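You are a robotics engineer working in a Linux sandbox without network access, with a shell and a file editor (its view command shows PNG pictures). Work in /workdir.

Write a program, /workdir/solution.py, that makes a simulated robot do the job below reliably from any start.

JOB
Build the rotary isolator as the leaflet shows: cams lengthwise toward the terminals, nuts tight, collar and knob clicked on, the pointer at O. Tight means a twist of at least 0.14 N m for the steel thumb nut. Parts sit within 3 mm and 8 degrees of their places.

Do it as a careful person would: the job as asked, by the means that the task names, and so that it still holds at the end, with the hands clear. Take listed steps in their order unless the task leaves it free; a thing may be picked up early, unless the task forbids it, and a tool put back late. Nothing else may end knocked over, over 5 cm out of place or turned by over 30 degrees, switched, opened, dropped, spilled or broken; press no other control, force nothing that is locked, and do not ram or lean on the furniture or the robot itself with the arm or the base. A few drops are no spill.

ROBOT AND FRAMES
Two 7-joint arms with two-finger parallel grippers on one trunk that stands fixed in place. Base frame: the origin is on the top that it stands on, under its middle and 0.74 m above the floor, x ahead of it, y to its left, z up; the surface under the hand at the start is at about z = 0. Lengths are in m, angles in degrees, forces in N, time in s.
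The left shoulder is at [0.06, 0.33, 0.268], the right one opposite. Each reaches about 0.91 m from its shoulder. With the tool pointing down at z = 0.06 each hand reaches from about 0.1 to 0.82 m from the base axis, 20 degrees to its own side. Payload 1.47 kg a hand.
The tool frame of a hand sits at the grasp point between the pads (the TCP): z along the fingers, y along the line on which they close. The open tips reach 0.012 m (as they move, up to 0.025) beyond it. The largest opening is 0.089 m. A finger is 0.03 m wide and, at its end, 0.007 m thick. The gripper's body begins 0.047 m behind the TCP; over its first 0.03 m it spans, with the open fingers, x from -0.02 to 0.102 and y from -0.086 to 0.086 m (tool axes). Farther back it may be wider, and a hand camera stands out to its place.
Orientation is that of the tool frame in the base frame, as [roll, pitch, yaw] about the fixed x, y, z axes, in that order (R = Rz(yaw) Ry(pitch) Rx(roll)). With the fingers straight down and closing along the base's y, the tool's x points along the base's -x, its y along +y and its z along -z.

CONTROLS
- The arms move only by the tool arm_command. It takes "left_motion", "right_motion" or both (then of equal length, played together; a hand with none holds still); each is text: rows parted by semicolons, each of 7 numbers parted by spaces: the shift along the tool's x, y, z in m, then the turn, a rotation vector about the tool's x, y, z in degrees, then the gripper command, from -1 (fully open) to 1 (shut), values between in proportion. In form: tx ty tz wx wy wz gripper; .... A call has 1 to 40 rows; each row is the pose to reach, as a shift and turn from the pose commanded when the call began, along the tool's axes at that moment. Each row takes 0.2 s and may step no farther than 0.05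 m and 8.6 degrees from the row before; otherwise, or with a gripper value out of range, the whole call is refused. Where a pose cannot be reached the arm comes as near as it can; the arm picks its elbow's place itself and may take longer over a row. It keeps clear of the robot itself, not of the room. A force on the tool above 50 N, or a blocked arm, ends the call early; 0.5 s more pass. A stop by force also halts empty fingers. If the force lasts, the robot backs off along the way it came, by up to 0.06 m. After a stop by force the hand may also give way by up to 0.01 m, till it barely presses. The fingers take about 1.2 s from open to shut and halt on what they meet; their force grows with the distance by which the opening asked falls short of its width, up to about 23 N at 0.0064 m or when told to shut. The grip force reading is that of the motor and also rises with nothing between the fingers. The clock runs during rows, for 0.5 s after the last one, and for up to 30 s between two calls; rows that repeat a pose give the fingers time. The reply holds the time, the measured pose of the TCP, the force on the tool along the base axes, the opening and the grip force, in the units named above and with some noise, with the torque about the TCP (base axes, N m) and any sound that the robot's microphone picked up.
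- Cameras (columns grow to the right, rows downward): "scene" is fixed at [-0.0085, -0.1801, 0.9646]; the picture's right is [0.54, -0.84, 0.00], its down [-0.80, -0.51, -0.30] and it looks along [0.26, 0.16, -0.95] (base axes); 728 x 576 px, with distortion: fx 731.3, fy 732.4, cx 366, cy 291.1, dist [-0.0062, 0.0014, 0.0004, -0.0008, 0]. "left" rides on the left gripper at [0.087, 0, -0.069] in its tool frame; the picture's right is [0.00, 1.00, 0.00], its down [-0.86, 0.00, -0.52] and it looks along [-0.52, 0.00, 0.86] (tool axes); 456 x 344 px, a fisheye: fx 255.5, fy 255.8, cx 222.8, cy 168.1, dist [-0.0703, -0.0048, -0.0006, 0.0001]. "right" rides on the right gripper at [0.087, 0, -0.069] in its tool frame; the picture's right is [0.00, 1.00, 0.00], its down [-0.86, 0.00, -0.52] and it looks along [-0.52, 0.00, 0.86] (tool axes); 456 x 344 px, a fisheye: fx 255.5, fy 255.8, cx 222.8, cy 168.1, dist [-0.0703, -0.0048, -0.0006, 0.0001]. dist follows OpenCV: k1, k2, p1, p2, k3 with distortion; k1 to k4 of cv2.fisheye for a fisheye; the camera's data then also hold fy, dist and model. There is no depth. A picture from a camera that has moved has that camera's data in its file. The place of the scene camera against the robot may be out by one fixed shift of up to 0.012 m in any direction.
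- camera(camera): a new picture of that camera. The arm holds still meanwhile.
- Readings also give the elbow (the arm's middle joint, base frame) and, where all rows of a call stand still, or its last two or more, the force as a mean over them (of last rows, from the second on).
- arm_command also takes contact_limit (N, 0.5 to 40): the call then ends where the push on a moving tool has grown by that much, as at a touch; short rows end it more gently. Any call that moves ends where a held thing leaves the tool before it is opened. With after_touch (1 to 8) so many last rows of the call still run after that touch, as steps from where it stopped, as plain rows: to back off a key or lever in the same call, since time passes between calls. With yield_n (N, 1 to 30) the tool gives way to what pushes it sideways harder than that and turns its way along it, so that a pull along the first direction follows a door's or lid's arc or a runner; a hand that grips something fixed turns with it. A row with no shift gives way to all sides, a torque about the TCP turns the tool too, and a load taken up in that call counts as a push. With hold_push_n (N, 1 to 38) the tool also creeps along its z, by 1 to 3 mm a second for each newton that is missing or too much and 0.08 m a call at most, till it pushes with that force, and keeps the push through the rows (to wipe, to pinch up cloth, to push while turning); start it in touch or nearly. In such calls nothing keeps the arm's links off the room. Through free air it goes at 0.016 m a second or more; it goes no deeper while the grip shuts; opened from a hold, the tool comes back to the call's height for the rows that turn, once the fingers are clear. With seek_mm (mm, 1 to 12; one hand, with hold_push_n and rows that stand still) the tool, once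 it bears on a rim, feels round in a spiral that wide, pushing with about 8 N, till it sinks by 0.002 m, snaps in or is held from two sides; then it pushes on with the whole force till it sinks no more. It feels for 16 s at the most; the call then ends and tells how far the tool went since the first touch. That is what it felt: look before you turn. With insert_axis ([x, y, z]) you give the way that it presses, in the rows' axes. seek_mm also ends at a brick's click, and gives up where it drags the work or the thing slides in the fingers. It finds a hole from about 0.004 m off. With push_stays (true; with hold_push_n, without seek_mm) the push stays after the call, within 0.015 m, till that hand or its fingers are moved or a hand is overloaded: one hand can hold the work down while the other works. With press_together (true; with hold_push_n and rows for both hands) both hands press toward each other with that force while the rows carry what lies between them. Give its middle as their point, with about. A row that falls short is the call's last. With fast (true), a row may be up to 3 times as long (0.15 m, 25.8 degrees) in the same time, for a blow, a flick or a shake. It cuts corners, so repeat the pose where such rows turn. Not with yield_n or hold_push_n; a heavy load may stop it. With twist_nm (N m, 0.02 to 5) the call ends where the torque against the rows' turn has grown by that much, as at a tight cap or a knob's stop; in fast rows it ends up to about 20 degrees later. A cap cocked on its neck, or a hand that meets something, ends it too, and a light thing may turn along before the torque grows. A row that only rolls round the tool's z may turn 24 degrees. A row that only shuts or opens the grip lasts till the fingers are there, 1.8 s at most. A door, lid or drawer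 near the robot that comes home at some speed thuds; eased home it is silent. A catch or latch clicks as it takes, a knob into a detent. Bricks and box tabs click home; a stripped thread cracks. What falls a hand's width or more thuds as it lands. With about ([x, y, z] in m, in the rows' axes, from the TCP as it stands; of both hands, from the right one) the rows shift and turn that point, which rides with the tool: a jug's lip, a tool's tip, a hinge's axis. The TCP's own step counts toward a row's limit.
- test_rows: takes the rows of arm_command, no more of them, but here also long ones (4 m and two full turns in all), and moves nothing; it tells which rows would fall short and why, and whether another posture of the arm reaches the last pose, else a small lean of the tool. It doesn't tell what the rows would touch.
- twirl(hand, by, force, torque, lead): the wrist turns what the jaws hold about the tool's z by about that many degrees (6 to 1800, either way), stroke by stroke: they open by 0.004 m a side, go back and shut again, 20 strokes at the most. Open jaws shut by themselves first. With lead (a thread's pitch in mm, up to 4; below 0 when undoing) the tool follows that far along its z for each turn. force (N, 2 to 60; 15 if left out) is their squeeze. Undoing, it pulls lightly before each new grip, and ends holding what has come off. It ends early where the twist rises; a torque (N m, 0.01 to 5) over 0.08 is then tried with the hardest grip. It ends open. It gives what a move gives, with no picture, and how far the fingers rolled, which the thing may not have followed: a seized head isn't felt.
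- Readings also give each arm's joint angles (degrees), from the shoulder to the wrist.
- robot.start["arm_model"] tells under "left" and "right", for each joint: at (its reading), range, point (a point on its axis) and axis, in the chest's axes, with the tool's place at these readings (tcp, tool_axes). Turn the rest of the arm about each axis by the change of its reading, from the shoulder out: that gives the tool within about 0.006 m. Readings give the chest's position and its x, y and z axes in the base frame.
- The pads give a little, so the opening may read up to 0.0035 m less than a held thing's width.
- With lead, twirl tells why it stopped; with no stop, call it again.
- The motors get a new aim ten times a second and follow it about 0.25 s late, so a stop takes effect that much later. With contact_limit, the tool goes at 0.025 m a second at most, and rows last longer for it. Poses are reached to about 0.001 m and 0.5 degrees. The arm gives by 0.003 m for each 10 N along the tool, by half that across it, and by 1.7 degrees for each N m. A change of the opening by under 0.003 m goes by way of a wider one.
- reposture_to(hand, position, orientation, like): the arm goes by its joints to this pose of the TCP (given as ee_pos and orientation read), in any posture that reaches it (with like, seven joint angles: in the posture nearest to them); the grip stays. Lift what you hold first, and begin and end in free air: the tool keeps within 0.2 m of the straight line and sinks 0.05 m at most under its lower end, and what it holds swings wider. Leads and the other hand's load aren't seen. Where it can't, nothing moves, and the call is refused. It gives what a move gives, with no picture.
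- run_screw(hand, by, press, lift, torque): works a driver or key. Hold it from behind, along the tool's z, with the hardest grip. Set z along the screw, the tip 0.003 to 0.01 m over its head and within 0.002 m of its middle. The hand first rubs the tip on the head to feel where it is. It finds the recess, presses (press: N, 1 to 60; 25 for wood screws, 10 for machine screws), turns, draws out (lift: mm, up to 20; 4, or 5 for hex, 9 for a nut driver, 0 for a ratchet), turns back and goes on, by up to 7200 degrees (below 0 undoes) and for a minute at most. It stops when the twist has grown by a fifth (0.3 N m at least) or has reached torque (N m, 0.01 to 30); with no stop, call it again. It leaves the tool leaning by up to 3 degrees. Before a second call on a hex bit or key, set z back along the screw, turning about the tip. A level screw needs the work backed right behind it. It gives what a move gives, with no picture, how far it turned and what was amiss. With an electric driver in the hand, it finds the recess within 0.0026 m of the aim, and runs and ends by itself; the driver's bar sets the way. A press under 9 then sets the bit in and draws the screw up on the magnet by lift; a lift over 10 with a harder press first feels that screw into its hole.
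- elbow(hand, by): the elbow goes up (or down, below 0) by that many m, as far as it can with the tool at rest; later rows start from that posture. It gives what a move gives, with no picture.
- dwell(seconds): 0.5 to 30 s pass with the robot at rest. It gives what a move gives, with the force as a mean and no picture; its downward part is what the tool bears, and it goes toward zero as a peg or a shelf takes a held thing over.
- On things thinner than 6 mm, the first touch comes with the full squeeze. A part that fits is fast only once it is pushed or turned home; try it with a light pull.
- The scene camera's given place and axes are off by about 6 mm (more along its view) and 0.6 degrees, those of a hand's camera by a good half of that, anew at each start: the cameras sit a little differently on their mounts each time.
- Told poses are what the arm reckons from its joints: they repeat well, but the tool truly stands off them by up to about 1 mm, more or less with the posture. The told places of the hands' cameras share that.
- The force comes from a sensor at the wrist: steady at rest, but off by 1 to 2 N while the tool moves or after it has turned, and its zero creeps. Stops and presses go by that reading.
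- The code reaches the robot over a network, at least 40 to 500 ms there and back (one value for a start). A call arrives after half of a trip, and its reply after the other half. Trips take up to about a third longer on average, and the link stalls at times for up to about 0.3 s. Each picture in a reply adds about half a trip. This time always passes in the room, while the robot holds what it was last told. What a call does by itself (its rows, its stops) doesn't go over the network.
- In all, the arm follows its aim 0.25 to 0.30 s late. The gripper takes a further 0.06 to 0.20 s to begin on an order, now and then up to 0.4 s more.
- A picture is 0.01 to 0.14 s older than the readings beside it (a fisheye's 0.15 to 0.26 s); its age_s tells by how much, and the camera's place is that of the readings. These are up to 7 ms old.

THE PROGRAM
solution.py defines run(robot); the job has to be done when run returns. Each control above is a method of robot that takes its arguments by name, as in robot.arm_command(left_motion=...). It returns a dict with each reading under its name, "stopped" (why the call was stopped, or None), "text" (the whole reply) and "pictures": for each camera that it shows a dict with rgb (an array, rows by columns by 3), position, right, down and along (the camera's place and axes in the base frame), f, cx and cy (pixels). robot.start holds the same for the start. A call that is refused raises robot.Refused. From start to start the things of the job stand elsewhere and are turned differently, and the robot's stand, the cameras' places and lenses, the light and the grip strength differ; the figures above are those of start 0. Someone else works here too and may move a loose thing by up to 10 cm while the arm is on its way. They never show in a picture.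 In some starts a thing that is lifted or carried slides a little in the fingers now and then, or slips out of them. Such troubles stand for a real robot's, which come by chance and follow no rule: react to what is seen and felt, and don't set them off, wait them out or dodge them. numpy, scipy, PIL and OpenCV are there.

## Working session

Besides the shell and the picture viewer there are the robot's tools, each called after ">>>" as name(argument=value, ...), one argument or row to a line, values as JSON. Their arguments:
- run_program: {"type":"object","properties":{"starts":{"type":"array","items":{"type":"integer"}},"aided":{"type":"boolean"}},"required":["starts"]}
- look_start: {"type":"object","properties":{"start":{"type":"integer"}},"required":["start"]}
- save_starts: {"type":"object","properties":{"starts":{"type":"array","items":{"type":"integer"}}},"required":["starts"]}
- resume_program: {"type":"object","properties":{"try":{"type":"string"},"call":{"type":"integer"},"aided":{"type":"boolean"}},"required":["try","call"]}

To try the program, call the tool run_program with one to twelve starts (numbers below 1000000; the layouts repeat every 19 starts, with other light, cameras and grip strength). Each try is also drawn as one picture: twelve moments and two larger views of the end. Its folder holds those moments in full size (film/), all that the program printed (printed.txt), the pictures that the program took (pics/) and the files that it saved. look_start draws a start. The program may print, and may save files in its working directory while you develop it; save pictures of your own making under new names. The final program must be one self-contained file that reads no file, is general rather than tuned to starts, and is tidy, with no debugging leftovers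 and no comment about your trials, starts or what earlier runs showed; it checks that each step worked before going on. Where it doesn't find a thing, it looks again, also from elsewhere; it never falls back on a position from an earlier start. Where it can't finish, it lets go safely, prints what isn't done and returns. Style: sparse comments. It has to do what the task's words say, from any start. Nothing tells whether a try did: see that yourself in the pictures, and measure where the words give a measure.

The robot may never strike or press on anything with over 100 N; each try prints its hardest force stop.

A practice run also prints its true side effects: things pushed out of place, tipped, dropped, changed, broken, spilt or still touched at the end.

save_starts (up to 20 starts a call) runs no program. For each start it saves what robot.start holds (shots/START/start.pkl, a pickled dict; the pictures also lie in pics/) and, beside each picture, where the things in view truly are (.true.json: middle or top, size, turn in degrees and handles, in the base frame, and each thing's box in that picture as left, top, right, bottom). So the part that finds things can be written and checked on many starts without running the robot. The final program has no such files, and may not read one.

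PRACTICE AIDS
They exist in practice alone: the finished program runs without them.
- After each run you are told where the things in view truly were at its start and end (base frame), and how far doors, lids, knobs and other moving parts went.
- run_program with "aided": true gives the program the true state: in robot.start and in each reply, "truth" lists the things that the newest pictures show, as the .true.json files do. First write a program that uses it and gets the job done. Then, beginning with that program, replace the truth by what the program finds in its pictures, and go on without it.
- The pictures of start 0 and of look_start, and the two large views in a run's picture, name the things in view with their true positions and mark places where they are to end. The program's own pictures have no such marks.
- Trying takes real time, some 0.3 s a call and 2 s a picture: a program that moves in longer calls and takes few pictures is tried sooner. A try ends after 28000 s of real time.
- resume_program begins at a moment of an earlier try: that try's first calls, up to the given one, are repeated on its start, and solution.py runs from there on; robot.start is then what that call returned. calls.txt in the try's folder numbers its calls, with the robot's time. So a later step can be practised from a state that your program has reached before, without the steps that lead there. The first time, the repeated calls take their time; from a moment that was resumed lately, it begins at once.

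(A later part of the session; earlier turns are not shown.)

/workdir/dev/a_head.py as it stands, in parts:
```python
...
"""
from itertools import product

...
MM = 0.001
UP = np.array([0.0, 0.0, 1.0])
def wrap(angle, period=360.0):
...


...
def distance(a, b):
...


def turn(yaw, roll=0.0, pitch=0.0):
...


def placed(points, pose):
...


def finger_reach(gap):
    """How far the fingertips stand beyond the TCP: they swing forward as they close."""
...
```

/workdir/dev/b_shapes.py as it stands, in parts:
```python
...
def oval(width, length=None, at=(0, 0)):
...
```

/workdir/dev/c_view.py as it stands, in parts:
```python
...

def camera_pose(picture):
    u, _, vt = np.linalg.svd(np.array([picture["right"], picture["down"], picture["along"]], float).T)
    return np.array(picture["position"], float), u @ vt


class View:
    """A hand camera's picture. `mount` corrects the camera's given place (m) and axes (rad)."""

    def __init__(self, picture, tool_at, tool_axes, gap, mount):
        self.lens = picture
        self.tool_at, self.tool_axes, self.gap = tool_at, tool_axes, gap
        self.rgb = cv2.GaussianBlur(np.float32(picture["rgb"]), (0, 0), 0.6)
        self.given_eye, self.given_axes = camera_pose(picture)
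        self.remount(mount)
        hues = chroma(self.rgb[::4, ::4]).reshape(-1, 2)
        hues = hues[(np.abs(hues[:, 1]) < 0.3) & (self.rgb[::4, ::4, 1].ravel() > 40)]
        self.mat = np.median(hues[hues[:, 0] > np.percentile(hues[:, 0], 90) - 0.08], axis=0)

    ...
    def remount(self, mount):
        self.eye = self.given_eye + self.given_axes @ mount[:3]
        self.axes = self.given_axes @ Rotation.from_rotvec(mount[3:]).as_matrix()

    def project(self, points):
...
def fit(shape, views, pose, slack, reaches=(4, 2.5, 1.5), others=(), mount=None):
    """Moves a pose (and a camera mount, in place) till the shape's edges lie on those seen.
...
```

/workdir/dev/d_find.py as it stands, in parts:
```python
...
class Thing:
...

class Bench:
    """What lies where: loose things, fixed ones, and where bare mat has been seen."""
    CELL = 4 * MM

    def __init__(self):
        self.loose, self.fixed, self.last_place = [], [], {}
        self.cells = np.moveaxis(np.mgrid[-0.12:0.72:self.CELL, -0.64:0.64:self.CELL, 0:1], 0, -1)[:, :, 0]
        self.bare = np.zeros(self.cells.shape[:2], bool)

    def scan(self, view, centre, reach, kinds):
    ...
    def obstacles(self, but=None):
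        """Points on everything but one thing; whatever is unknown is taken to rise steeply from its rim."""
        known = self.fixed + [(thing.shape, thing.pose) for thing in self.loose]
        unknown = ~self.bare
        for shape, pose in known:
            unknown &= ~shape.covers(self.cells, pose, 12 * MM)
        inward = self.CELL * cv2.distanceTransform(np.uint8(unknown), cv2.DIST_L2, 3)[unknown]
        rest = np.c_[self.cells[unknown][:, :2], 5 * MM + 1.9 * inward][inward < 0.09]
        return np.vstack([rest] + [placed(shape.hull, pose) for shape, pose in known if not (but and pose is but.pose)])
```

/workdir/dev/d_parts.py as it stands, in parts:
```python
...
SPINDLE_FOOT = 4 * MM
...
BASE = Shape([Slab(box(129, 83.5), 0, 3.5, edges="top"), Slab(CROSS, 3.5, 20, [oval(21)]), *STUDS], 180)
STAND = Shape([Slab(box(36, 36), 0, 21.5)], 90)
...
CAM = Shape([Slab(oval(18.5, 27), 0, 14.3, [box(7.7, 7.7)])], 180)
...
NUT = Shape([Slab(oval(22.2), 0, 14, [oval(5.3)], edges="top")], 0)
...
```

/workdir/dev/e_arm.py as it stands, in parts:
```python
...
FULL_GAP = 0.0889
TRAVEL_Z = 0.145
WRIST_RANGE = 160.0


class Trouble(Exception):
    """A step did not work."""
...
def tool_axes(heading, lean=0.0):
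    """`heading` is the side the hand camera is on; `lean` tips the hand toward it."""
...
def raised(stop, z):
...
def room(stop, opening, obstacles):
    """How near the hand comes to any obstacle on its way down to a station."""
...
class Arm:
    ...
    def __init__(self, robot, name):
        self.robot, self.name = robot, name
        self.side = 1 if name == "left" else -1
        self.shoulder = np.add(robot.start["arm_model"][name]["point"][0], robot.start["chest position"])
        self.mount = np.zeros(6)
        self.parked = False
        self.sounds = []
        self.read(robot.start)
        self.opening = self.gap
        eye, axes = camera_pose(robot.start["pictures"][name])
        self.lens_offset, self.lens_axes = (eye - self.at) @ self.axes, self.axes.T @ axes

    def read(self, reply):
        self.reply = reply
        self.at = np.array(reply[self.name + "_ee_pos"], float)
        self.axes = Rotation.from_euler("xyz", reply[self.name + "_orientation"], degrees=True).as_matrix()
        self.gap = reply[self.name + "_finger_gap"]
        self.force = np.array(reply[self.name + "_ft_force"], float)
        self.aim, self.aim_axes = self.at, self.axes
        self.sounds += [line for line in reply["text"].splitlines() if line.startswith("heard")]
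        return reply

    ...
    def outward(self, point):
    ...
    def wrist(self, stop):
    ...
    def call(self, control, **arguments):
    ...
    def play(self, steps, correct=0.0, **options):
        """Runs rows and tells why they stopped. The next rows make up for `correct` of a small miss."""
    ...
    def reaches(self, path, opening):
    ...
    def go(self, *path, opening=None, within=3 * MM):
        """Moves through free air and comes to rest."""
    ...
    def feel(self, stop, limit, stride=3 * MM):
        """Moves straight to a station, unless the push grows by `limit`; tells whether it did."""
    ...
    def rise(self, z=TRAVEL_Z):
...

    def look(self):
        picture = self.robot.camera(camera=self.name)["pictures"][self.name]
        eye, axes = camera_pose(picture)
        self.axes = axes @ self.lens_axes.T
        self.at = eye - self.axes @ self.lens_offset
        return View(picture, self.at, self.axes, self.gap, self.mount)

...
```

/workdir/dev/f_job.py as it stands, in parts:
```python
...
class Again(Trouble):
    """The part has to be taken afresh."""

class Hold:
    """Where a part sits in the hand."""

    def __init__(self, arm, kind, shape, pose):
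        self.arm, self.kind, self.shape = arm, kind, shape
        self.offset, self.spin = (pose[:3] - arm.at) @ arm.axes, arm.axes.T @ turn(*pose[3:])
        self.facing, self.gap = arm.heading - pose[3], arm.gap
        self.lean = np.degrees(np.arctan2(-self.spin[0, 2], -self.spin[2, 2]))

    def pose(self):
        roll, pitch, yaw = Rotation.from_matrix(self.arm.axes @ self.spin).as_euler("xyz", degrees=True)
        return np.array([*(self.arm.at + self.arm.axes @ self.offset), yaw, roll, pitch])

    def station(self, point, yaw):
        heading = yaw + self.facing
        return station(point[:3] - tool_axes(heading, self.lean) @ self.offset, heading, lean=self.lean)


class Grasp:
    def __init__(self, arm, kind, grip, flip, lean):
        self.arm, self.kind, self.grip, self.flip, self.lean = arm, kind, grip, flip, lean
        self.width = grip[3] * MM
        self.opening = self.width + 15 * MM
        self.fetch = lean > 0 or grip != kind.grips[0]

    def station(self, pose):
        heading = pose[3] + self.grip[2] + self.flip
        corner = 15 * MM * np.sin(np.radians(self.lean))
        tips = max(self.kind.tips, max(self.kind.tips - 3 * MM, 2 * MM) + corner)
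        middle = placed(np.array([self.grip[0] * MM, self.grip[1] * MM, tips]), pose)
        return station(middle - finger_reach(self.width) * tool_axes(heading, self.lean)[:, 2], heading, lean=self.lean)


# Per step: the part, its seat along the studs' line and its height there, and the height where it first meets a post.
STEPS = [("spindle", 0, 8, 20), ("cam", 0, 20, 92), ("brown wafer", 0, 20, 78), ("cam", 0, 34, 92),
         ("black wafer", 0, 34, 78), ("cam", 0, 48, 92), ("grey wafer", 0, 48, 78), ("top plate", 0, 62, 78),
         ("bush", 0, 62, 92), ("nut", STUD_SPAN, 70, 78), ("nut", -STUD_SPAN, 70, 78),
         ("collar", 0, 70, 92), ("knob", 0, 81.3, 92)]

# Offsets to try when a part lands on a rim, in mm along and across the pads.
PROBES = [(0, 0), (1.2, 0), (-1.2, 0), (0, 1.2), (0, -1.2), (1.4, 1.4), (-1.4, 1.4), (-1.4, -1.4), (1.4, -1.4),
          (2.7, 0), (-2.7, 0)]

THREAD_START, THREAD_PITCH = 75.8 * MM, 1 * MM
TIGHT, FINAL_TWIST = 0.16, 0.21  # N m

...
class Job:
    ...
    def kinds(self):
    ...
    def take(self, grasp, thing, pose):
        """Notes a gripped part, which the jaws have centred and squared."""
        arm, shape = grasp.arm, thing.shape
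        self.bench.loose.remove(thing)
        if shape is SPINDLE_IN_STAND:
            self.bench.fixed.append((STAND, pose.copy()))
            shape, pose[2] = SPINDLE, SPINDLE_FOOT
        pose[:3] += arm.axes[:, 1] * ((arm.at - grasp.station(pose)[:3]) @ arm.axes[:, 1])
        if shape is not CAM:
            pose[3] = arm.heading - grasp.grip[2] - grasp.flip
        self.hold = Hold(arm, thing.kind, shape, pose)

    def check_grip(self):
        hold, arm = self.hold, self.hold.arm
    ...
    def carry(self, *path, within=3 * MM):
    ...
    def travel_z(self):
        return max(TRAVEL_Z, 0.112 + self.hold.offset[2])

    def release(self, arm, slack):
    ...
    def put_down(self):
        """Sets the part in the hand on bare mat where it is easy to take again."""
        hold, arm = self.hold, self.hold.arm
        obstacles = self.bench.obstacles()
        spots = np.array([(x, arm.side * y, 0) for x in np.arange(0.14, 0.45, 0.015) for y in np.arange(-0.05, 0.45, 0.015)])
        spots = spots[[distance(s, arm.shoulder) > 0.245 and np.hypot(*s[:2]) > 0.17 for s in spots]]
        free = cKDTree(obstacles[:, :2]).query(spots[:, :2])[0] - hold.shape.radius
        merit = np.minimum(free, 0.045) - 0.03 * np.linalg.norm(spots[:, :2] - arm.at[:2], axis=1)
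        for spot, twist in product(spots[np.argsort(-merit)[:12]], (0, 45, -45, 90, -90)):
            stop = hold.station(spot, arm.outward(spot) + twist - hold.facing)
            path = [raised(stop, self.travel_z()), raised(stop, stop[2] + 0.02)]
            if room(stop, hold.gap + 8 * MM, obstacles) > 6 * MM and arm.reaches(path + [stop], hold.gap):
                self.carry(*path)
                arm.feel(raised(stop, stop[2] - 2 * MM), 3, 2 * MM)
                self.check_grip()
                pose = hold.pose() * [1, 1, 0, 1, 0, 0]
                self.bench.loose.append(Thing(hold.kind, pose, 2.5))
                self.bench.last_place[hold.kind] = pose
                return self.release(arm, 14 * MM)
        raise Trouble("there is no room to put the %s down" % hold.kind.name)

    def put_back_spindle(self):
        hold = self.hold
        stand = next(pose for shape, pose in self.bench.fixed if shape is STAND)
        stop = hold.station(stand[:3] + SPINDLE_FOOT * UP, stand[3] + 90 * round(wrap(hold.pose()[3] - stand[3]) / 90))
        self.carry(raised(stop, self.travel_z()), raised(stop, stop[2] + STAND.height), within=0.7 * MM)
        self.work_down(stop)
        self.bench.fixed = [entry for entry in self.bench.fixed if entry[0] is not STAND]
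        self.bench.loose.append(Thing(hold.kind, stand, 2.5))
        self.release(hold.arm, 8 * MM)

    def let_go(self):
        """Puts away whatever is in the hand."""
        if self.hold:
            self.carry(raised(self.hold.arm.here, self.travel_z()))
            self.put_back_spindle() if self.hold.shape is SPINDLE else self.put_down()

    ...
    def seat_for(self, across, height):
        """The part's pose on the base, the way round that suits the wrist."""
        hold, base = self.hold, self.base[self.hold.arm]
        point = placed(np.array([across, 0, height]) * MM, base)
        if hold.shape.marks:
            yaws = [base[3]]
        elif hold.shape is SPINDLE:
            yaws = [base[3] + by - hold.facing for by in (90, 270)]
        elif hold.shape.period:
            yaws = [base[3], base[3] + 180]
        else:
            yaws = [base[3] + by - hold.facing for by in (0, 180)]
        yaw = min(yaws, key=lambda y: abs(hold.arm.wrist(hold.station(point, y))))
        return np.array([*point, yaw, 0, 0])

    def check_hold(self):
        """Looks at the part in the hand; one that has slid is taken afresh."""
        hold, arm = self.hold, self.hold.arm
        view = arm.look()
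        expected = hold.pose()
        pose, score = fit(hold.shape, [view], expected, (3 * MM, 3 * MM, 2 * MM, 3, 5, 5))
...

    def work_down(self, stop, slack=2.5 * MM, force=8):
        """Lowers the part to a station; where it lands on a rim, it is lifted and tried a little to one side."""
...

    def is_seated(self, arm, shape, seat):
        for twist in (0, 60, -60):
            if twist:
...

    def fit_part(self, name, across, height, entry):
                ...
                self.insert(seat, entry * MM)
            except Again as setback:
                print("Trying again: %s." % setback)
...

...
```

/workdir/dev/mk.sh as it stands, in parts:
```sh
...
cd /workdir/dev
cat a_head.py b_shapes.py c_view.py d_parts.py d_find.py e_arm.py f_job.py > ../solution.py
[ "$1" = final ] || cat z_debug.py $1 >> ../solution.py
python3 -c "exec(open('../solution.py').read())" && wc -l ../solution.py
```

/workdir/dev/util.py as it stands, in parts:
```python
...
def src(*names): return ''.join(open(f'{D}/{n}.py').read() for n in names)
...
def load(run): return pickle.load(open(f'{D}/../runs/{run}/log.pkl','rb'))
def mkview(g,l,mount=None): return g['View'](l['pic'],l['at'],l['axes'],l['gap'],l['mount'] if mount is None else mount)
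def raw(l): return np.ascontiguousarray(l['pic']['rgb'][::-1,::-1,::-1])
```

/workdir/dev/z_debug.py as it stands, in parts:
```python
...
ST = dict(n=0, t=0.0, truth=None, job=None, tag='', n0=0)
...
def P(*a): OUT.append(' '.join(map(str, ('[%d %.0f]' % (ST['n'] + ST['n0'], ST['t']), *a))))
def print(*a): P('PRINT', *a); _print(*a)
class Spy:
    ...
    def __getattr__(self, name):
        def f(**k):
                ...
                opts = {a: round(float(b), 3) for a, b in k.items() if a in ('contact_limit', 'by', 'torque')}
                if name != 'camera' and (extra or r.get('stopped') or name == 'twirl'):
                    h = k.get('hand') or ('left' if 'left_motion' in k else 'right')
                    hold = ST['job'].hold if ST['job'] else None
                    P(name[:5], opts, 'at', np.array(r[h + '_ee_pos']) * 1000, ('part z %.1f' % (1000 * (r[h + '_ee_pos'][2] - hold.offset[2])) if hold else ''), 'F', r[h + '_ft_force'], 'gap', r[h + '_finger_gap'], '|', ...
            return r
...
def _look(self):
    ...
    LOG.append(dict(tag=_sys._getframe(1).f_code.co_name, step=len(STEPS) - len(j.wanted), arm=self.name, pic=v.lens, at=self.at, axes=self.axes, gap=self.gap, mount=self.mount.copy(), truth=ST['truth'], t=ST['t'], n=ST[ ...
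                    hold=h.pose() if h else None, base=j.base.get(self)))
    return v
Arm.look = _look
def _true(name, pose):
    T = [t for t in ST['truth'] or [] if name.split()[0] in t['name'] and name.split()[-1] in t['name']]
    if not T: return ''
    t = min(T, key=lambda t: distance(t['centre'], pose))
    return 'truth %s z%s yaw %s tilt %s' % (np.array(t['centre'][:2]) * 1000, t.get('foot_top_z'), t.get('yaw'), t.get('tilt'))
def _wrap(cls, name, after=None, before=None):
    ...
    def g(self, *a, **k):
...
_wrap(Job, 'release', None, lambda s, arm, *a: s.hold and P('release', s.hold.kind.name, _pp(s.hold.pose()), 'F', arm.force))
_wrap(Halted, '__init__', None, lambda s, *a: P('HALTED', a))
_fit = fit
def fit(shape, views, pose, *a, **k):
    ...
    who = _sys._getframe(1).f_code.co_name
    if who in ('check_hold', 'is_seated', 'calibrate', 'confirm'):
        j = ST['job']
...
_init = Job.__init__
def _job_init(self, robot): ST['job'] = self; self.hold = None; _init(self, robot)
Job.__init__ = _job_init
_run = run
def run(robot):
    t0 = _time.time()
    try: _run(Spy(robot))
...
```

View /workdir/v/a.png

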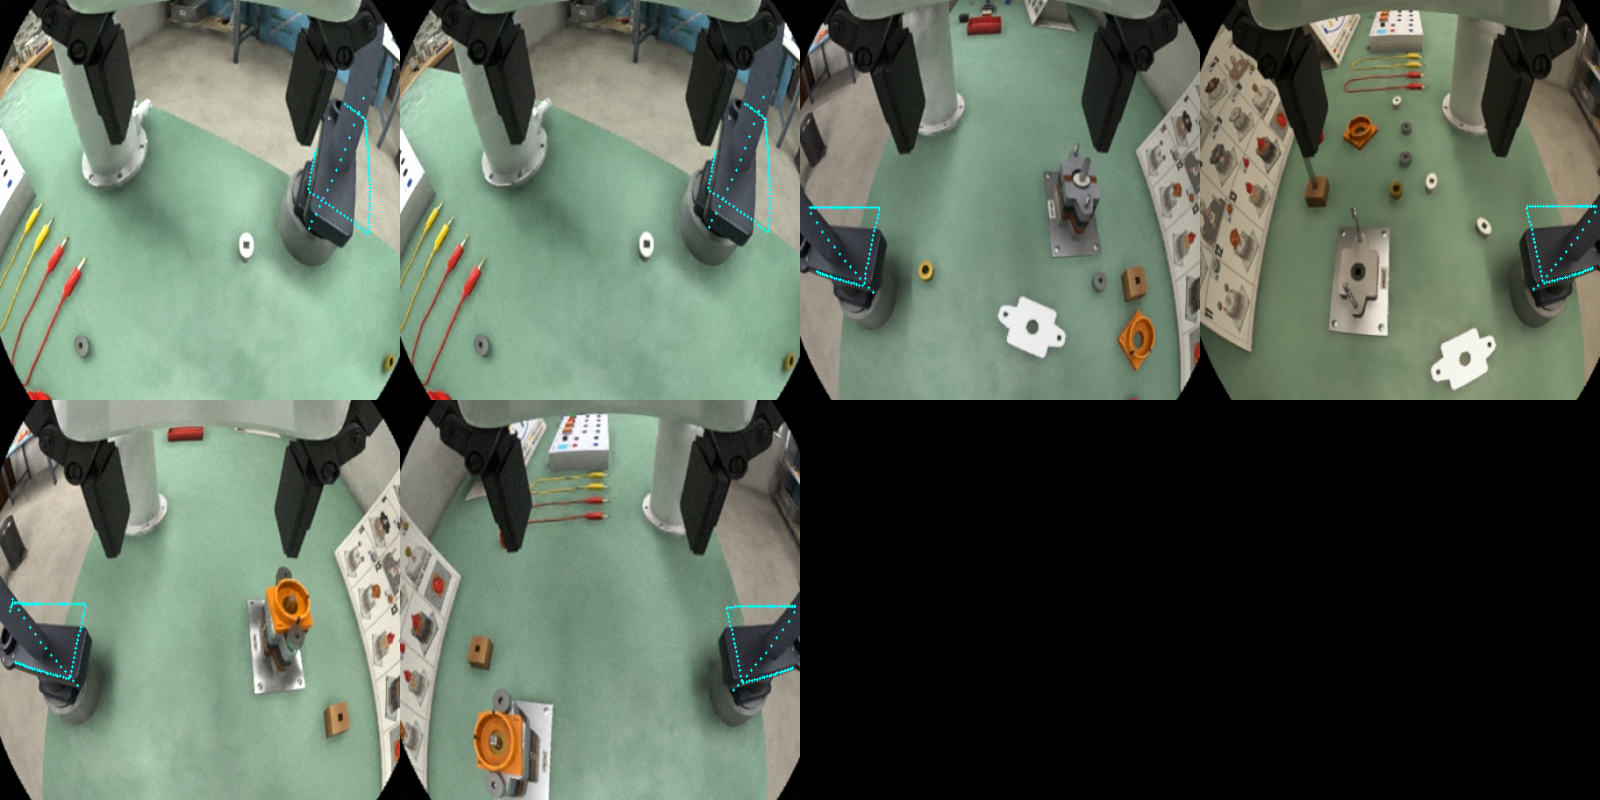

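```bash
cd /workdir/dev; python3 - <<'E'
s=open('c_view.py').read()
s=s.replace('''def camera_pose(picture):
    u, _, vt = np.linalg.svd(np.array([picture["right"], picture["down"], picture["along"]], float).T)
    return np.array(picture["position"], float), u @ vt


class View:
    """A hand camera's picture. `mount` corrects the camera's given place (m) and axes (rad)."""

    def __init__(self, picture, tool_at, tool_axes, gap, mount):
''','''def camera_on_tool(picture, tool_at, tool_axes):
    """The given place (m) and rotation vector (rad) of a hand's camera in its tool frame."""
    axes = tool_axes.T @ np.array([picture["right"], picture["down"], picture["along"]], float).T
    return np.r_[(picture["position"] - tool_at) @ tool_axes, Rotation.from_matrix(axes).as_rotvec()]


class View:
    """A hand camera's picture; `mount` is where the camera sits on the tool."""

    def __init__(self, picture, tool_at, tool_axes, gap, mount):
''')
s=s.replace("        self.given_eye, self.given_axes = camera_pose(picture)\n","")
s=s.replace('''        self.eye = self.given_eye + self.given_axes @ mount[:3]
        self.axes = self.given_axes @ Rotation.from_rotvec(mount[3:]).as_matrix()
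''','''        self.eye = self.tool_at + self.tool_axes @ mount[:3]
        self.axes = self.tool_axes @ Rotation.from_rotvec(mount[3:]).as_matrix()
''')
open('c_view.py','w').write(s)

s=open('e_arm.py').read()
s=s.replace("        self.mount = np.zeros(6)\n","")
s=s.replace('''        eye, axes = camera_pose(robot.start["pictures"][name])
        self.lens_offset, self.lens_axes = (eye - self.at) @ self.axes, self.axes.T @ axes
''','''        self.mount = camera_on_tool(robot.start["pictures"][name], self.at, self.axes)
''')
s=s.replace('''        eye, axes = camera_pose(picture)
        self.axes = axes @ self.lens_axes.T
        self.at = eye - self.axes @ self.lens_offset
''','')
s=s.replace('''        self.sounds = []
''','''        self.snapped = False
''')
s=s.replace('''        self.sounds += [line for line in reply["text"].splitlines() if line.startswith("heard")]
''','''        for sound in re.findall("snap|click|pop", " ".join(re.findall("heard.*", reply["text"]))):
            self.snapped = sound != "pop"
''')
open('e_arm.py','w').write(s)
s=open('a_head.py').read()
s=s.replace("from itertools","import re\nfrom itertools")
open('a_head.py','w').write(s)

s=open('d_find.py').read()
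s=s.replace('''class Bench:''','''# The robot's own mast and the bracket at its foot.
MAST = np.vstack([np.mgrid[-0.1:0.071:0.01, -0.03:0.031:0.01, 0.12:0.13].reshape(3, -1).T,
                  np.c_[oval(0.05), np.full(48, 0.3)]])


class Bench:''')
s=s.replace("return np.vstack([rest] + [placed(shape.hull, pose) for shape, pose in known if not (but and pose is but.pose)])",
"hulls = [placed(shape.hull, pose) for shape, pose in known if not (but and pose is but.pose)]\n        return np.vstack([MAST, rest, *hulls])")
open('d_find.py','w').write(s)

s=open('f_job.py').read()
a=s.index('class Hold:'); b=s.index('class Grasp:')
s=s[:a]+'''class Hold:
    """Where a part sits in the hand, and how far it has slid toward the tips since it was taken."""

    def __init__(self, arm, kind, shape, pose):
        self.arm, self.kind, self.shape = arm, kind, shape
        self.offset, self.spin = (pose[:3] - arm.at) @ arm.axes, arm.axes.T @ turn(*pose[3:])
        self.facing, self.gap = arm.heading - pose[3], arm.gap
        self.lean = np.degrees(np.arctan2(-self.spin[0, 2], -self.spin[2, 2]))
        self.slide, self.first_sight = 0.0, None

    def pose(self):
        roll, pitch, yaw = Rotation.from_matrix(self.arm.axes @ self.spin).as_euler("xyz", degrees=True)
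        return np.array([*(self.arm.at + self.arm.axes @ self.offset - self.slide * UP), yaw, roll, pitch])

    def station(self, pose):
        heading = pose[3] + self.facing
        point = pose[:3] + self.slide * UP - tool_axes(heading, self.lean) @ self.offset
        return station(point, heading, lean=self.lean)

    def memorise(self):
        """Notes how the camera sees the part while it is still where it was gripped."""
        expected = self.pose()
        pose = fit(self.shape, [self.arm.look()], expected, (1 * MM, 1 * MM, 1 * MM, 2, 2, 2), (2.5, 1.5))[0]
        self.first_sight = (pose[:3] - expected[:3]) @ self.arm.axes, pose[3:] - expected[3:]

    def watch(self, others=()):
        """Measures the slide anew, and tells whether the part still sits level and firm."""
        view, (shift, twist) = self.arm.look(), self.first_sight
        expected = self.pose() + [*(self.arm.axes @ shift), *twist]
        fits = [fit(self.shape, [view], expected - [0, 0, by * MM, 0, 0, 0], (0, 0, 2 * MM, 0, 0, 0), (2.5, 1.5), others)
                for by in (0, 2.5, 5, 7.5, 10, 12.5, -2.5)]
        pose = max(fits, key=lambda found: found[1] - 8 * abs(found[0][2] - expected[2]))[0]
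        tilted, score = fit(self.shape, [view], pose, (0.5 * MM, 0.5 * MM, 1 * MM, 2, 4, 4), (2.5, 1.5), others)
        if score > 0.4 and abs(expected[2] - pose[2]) > 1.2 * MM:
            self.slide += expected[2] - pose[2]
        return score > 0.35 and np.abs(tilted - pose)[4:].max() < 5


'''+s[b:]
s=s.replace('''        self.hold = Hold(arm, thing.kind, shape, pose)
''','''        self.hold = Hold(arm, thing.kind, shape, pose)
        self.hold.memorise()
''')
s=s.replace('''            self.hold = None
            arm.rise()
            raise Again("the %s slipped''','''            self.hold = None
            arm.rise()
            arm.go(raised(arm.here, 0.19), opening=FULL_GAP, within=10 * MM)
            self.scan(arm.look(), self.kinds())
            raise Again("the %s slipped''')
s=s.replace("return max(TRAVEL_Z, 0.112 + self.hold.offset[2])","return max(TRAVEL_Z, 0.112 + self.hold.offset[2] + self.hold.slide)")
a=s.index("        for spot, twist in product(spots["); b=s.index("    def let_go")
s=s[:a]+'''        for spot, twist in product(spots[np.argsort(-merit)[:12]], (0, 45, -45, 90, -90)):
            stop = hold.station(np.array([*spot, arm.outward(spot) + twist - hold.facing]))
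            path = [raised(stop, self.travel_z()), raised(stop, stop[2] + 0.025)]
            if room(stop, hold.gap + 8 * MM, obstacles) < 6 * MM or not arm.reaches(path + [stop], hold.gap):
                continue
            self.carry(*path, within=8 * MM)
            arm.feel(raised(stop, stop[2] - 2 * MM), 3, 2 * MM)
            self.check_grip()
            pose = hold.pose() * [1, 1, 0, 1, 0, 0]
            self.bench.loose.append(Thing(hold.kind, pose, 2.5))
            self.bench.last_place[hold.kind] = pose
            return self.release(arm, 14 * MM)
        raise Trouble("there is no room to put the %s down" % hold.kind.name)

    def put_back_spindle(self):
        hold = self.hold
        stand = next(pose for shape, pose in self.bench.fixed if shape is STAND)
        seat = stand + [0, 0, SPINDLE_FOOT, 90 * round(wrap(hold.pose()[3] - stand[3]) / 90), 0, 0]
        stop = hold.station(seat)
        self.carry(raised(stop, self.travel_z()), raised(stop, stop[2] + STAND.height), within=0.7 * MM)
        self.work_down(seat)
        self.bench.fixed = [entry for entry in self.bench.fixed if entry[0] is not STAND]
        self.bench.loose.append(Thing(hold.kind, stand, 2.5))
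        self.release(hold.arm, 8 * MM)

'''+s[b:]
s=s.replace("abs(hold.arm.wrist(hold.station(point, y)))","abs(hold.arm.wrist(hold.station(np.array([*point, y]))))")
a=s.index("    def check_hold"); b=s.index("    def is_seated")
s=s[:a]+'''    def work_down(self, seat, slack=2.5 * MM, force=8):
        """Lowers the part to a pose; where it lands on a rim, it is lifted and tried a little to one side."""
        hold, arm = self.hold, self.hold.arm
        centre, probe, level, probes = seat, seat, np.inf, []
        arm.snapped = False
        arm.feel(hold.station(seat), min(force, 6), 2 * MM)
        while True:
            self.check_grip()
            if arm.snapped or hold.pose()[2] < seat[2] + slack:
                return
            if arm.at[2] < level - 2 * MM:
                centre, level, probes = probe, arm.at[2], list(PROBES)
                hold.watch(self.bench.fixed)
                continue
            if not probes:
                raise Again("the %s did not go on" % hold.kind.name)
            probe = centre + [*(turn(arm.heading) @ [*probes.pop(0), 0] * MM), 0, 0, 0]
            arm.play([raised(stop, arm.at[2] + 2.5 * MM) for stop in (arm.here, hold.station(probe))])
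            arm.feel(hold.station(probe), force, 1 * MM)

    def click(self, seat):
        arm = self.hold.arm
        self.work_down(seat, force=12)
        for force in (6, 14, 20):
            arm.feel(raised(arm.here, arm.at[2] - 10 * MM), force, 1 * MM)
            if arm.snapped:
                return
        raise Again("the %s did not click on" % self.hold.kind.name)

    def screw(self, seat):
        """Starts a nut on its stud and runs it down till it is tight."""
        hold, arm = self.hold, self.hold.arm
        self.work_down(seat + [0, 0, THREAD_START - 1.5 * MM - seat[2], 0, 0, 0], slack=2.7 * MM, force=4)
        self.hold = None
        left = 360 * (THREAD_START - seat[2]) / THREAD_PITCH
        if hold.slide > 2 * MM:
            left -= arm.twirl(150, TIGHT)["fingers rolled"]
            arm.feel(raised(arm.here, arm.at[2] - hold.slide), 3, 1 * MM)
        for twist in (TIGHT,) * 5 + (0.145,):
            reply = arm.twirl(np.clip(left + 270, 180, 1800), twist)
            left -= reply["fingers rolled"]
            if "rose to the torque" in (reply["stopped"] or "") and left < 720:
                arm.twirl(60, FINAL_TWIST)
                return
        raise Trouble("a nut did not come tight")

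    def insert(self, seat, entry):
        hold, arm = self.hold, self.hold.arm
        self.carry(raised(hold.station(seat), self.travel_z()))
        if not hold.watch():
            raise Again("the %s turned in the fingers" % hold.kind.name)
        stop = hold.station(seat)
        self.carry(raised(stop, stop[2] + entry - seat[2] + 5 * MM), within=0.7 * MM)
        if hold.shape is NUT:
            self.screw(seat)
        elif hold.shape.marks:
            self.click(seat)
        else:
            # Any lower, and the fingers' links would come down on the studs.
            short = 0.031 + finger_reach(hold.gap) - stop[2] if hold.shape is CAM else 0
            self.work_down(seat + [0, 0, max(0.5 * MM, short), 0, 0, 0])
        self.release(arm, 6 * MM)

'''+s[b:]
s=s.replace('''            except Again as setback:''','''            except (Again, Halted) as setback:''')
s=s.replace("THREAD_START, THREAD_PITCH = 75.8 * MM, 1 * MM\n","THREAD_START = 75.8 * MM\n")
open('f_job.py','w').write(s)
s=open('e_arm.py').read()
s=s.replace("WRIST_RANGE = 160.0\n","WRIST_RANGE = 160.0\nTHREAD_PITCH = 1 * MM\n")
s=s.replace('''    def look(self):''','''    def twirl(self, by, torque):
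        reply = self.call("twirl", hand=self.name, by=float(by), lead=THREAD_PITCH / MM, torque=torque)
        self.opening = self.gap
        return reply

    def look(self):''')
open('e_arm.py','w').write(s)

s=open('z_debug.py').read()
s=s.replace("hold=h.pose() if h else None,","hold=h.pose() if h else None, v=2,")
s=s.replace("(1000 * (r[h + '_ee_pos'][2] - hold.offset[2]))","(1000 * (r[h + '_ee_pos'][2] - hold.offset[2] - hold.slide))")
s=s.replace("if who in ('check_hold', 'is_seated', 'calibrate', 'confirm'):","if who in ('is_seated', 'calibrate', 'confirm', 'memorise') or who == 'watch' and a[0][0]:")
s=s.replace("_wrap(Halted,","_wrap(Hold, 'watch', lambda s, r, *a: P('watch', r, 'slide %.1f' % (1000 * s.slide), 'z %.1f' % (1000 * s.pose()[2]), _true(s.kind.name, s.pose())))\n_wrap(Halted,")
s=s.replace("    if not T: return ''\n    t = min(T, key=lambda t: distance(t['centre'], pose))","    if not T: return ''\n    t = min(T, key=lambda t: np.linalg.norm(np.subtract(t['centre'], pose[:3])))")
s=s.replace("if name != 'camera' and (extra","if name != 'camera' and (extra")
s=s.replace("""                    P(name[:5], opts,""","""                    if 'left the tool' in (r.get('stopped') or ''): ST['drop'] = ST['n']
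                    P(name[:5], opts,""")
s=s.replace("    return v\nArm.look","    if ST['n'] - ST.get('drop', -99) < 8: P('AFTER DROP', _true(j.wanted[0], np.r_[self.at[:2], 0]))\n    return v\nArm.look")
open('z_debug.py','w').write(s)
s=open('util.py').read()
s=s.replace("def mkview(g,l,mount=None): return g['View'](l['pic'],l['at'],l['axes'],l['gap'],l['mount'] if mount is None else mount)",
'''def mkview(g,l,mount=None):
    m=l['mount'] if mount is None else mount
    if not l.get('v'):
        R=g['Rotation']; c=g['camera_on_tool'](l['pic'],l['at'],l['axes']); A=R.from_rotvec(c[3:])
        m=np.r_[c[:3]+A.apply(m[:3]),(A*R.from_rotvec(m[3:])).as_rotvec()]
    return g['View'](l['pic'],l['at'],l['axes'],l['gap'],m)''')
open('util.py','w').write(s)
E
./mk.sh
cat > t13.py <<'E'
import sys; from util import *
exec(src('a_head','b_shapes','c_view','d_parts','d_find','e_arm','f_job'))
np.set_printoptions(suppress=True, precision=2, linewidth=200)
for run,s in (('015_start14',14),('015_start8',8)):
  S=pickle.load(open(f'/workdir/shots/{s}/start.pkl','rb'))
  for arm in ('left','right'):
    at=np.array(S[arm+'_ee_pos']); ax=Rotation.from_euler('xyz',S[arm+'_orientation'],degrees=True).as_matrix()
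    m=camera_on_tool(S['pictures'][arm],at,ax)
    L=[l for l in load(run) if l['tag']=='calibrate' and l['arm']==arm]
    hub=[t for l in L for t in l['truth'] if 'hub' in t['name']][0]['centre']
    V=[View(l['pic'],l['at'],l['axes'],l['gap'],m) for l in L]
    p,sc=fit(BASE,V,np.array([hub[0]+.002,hub[1],0,270,0,0]),(0.01,0.01,0,3,0,0),(8,5,3,2,1.5,1.5),mount=m)
    print(run,arm,(p[:2]-hub[:2])*1000,p[3],sc,m*1000)
E
python3 t13.py
```

```text
1224 ../solution.py
015_start14 left [-0.15  0.1 ] 270.0941432146958 0.8108738656016111 [  86.12    0.2   -73.79 -430.97 -428.78 1527.45]
015_start14 right [-0.03 -0.46] 270.3718863608984 0.7546934687400626 [  82.46   -3.25  -65.01 -427.75 -416.05 1520.7 ]
015_start8 left [-0.19 -0.52] 270.0465318037202 0.840881765398737 [  86.15    1.57  -68.27 -425.05 -421.75 1525.71]
015_start8 right [0.93 0.77] 270.13729547998895 0.8431701825023645 [  80.98   -0.04  -64.49 -418.83 -424.82 1533.28]
```

```bash
cd /workdir; ls; ls dev; wc -l dev/*.py solution.py
```

```text
dev
pics
runs
shots
solution.py
start0
v
a_head.py
b_shapes.py
c_view.py
cam0.py
d_find.py
d_parts.py
e_arm.py
f_job.py
lib0.py
lib1.py
m012.pkl
m1.py
m2.py
m3.py
m4.py
m5.py
m6.py
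m7.py
mk.sh
mkresume.py
r1.py
r2.py
t1.py
t10.py
t11.py
t12.py
t13.py
t2.py
t3.py
t4.py
t5.py
t6.py
t7.py
t8.py
t9.py
util.py
z_debug.py
    46 dev/a_head.py
    85 dev/b_shapes.py
   142 dev/c_view.py
    24 dev/cam0.py
   173 dev/d_find.py
    58 dev/d_parts.py
   176 dev/e_arm.py
   454 dev/f_job.py
    26 dev/lib0.py
    59 dev/lib1.py
     7 dev/m1.py
    10 dev/m2.py
    19 dev/m3.py
    19 dev/m4.py
    12 dev/m5.py
    35 dev/m6.py
    28 dev/m7.py
    17 dev/mkresume.py
    33 dev/r1.py
    22 dev/r2.py
    15 dev/t1.py
    19 dev/t10.py
     9 dev/t11.py
    14 dev/t12.py
    13 dev/t13.py
    22 dev/t2.py
     9 dev/t3.py
    19 dev/t4.py
    12 dev/t5.py
    31 dev/t6.py
    18 dev/t7.py
    20 dev/t8.py
    13 dev/t9.py
    24 dev/util.py
    90 dev/z_debug.py
  1224 solution.py
  2997 total
```

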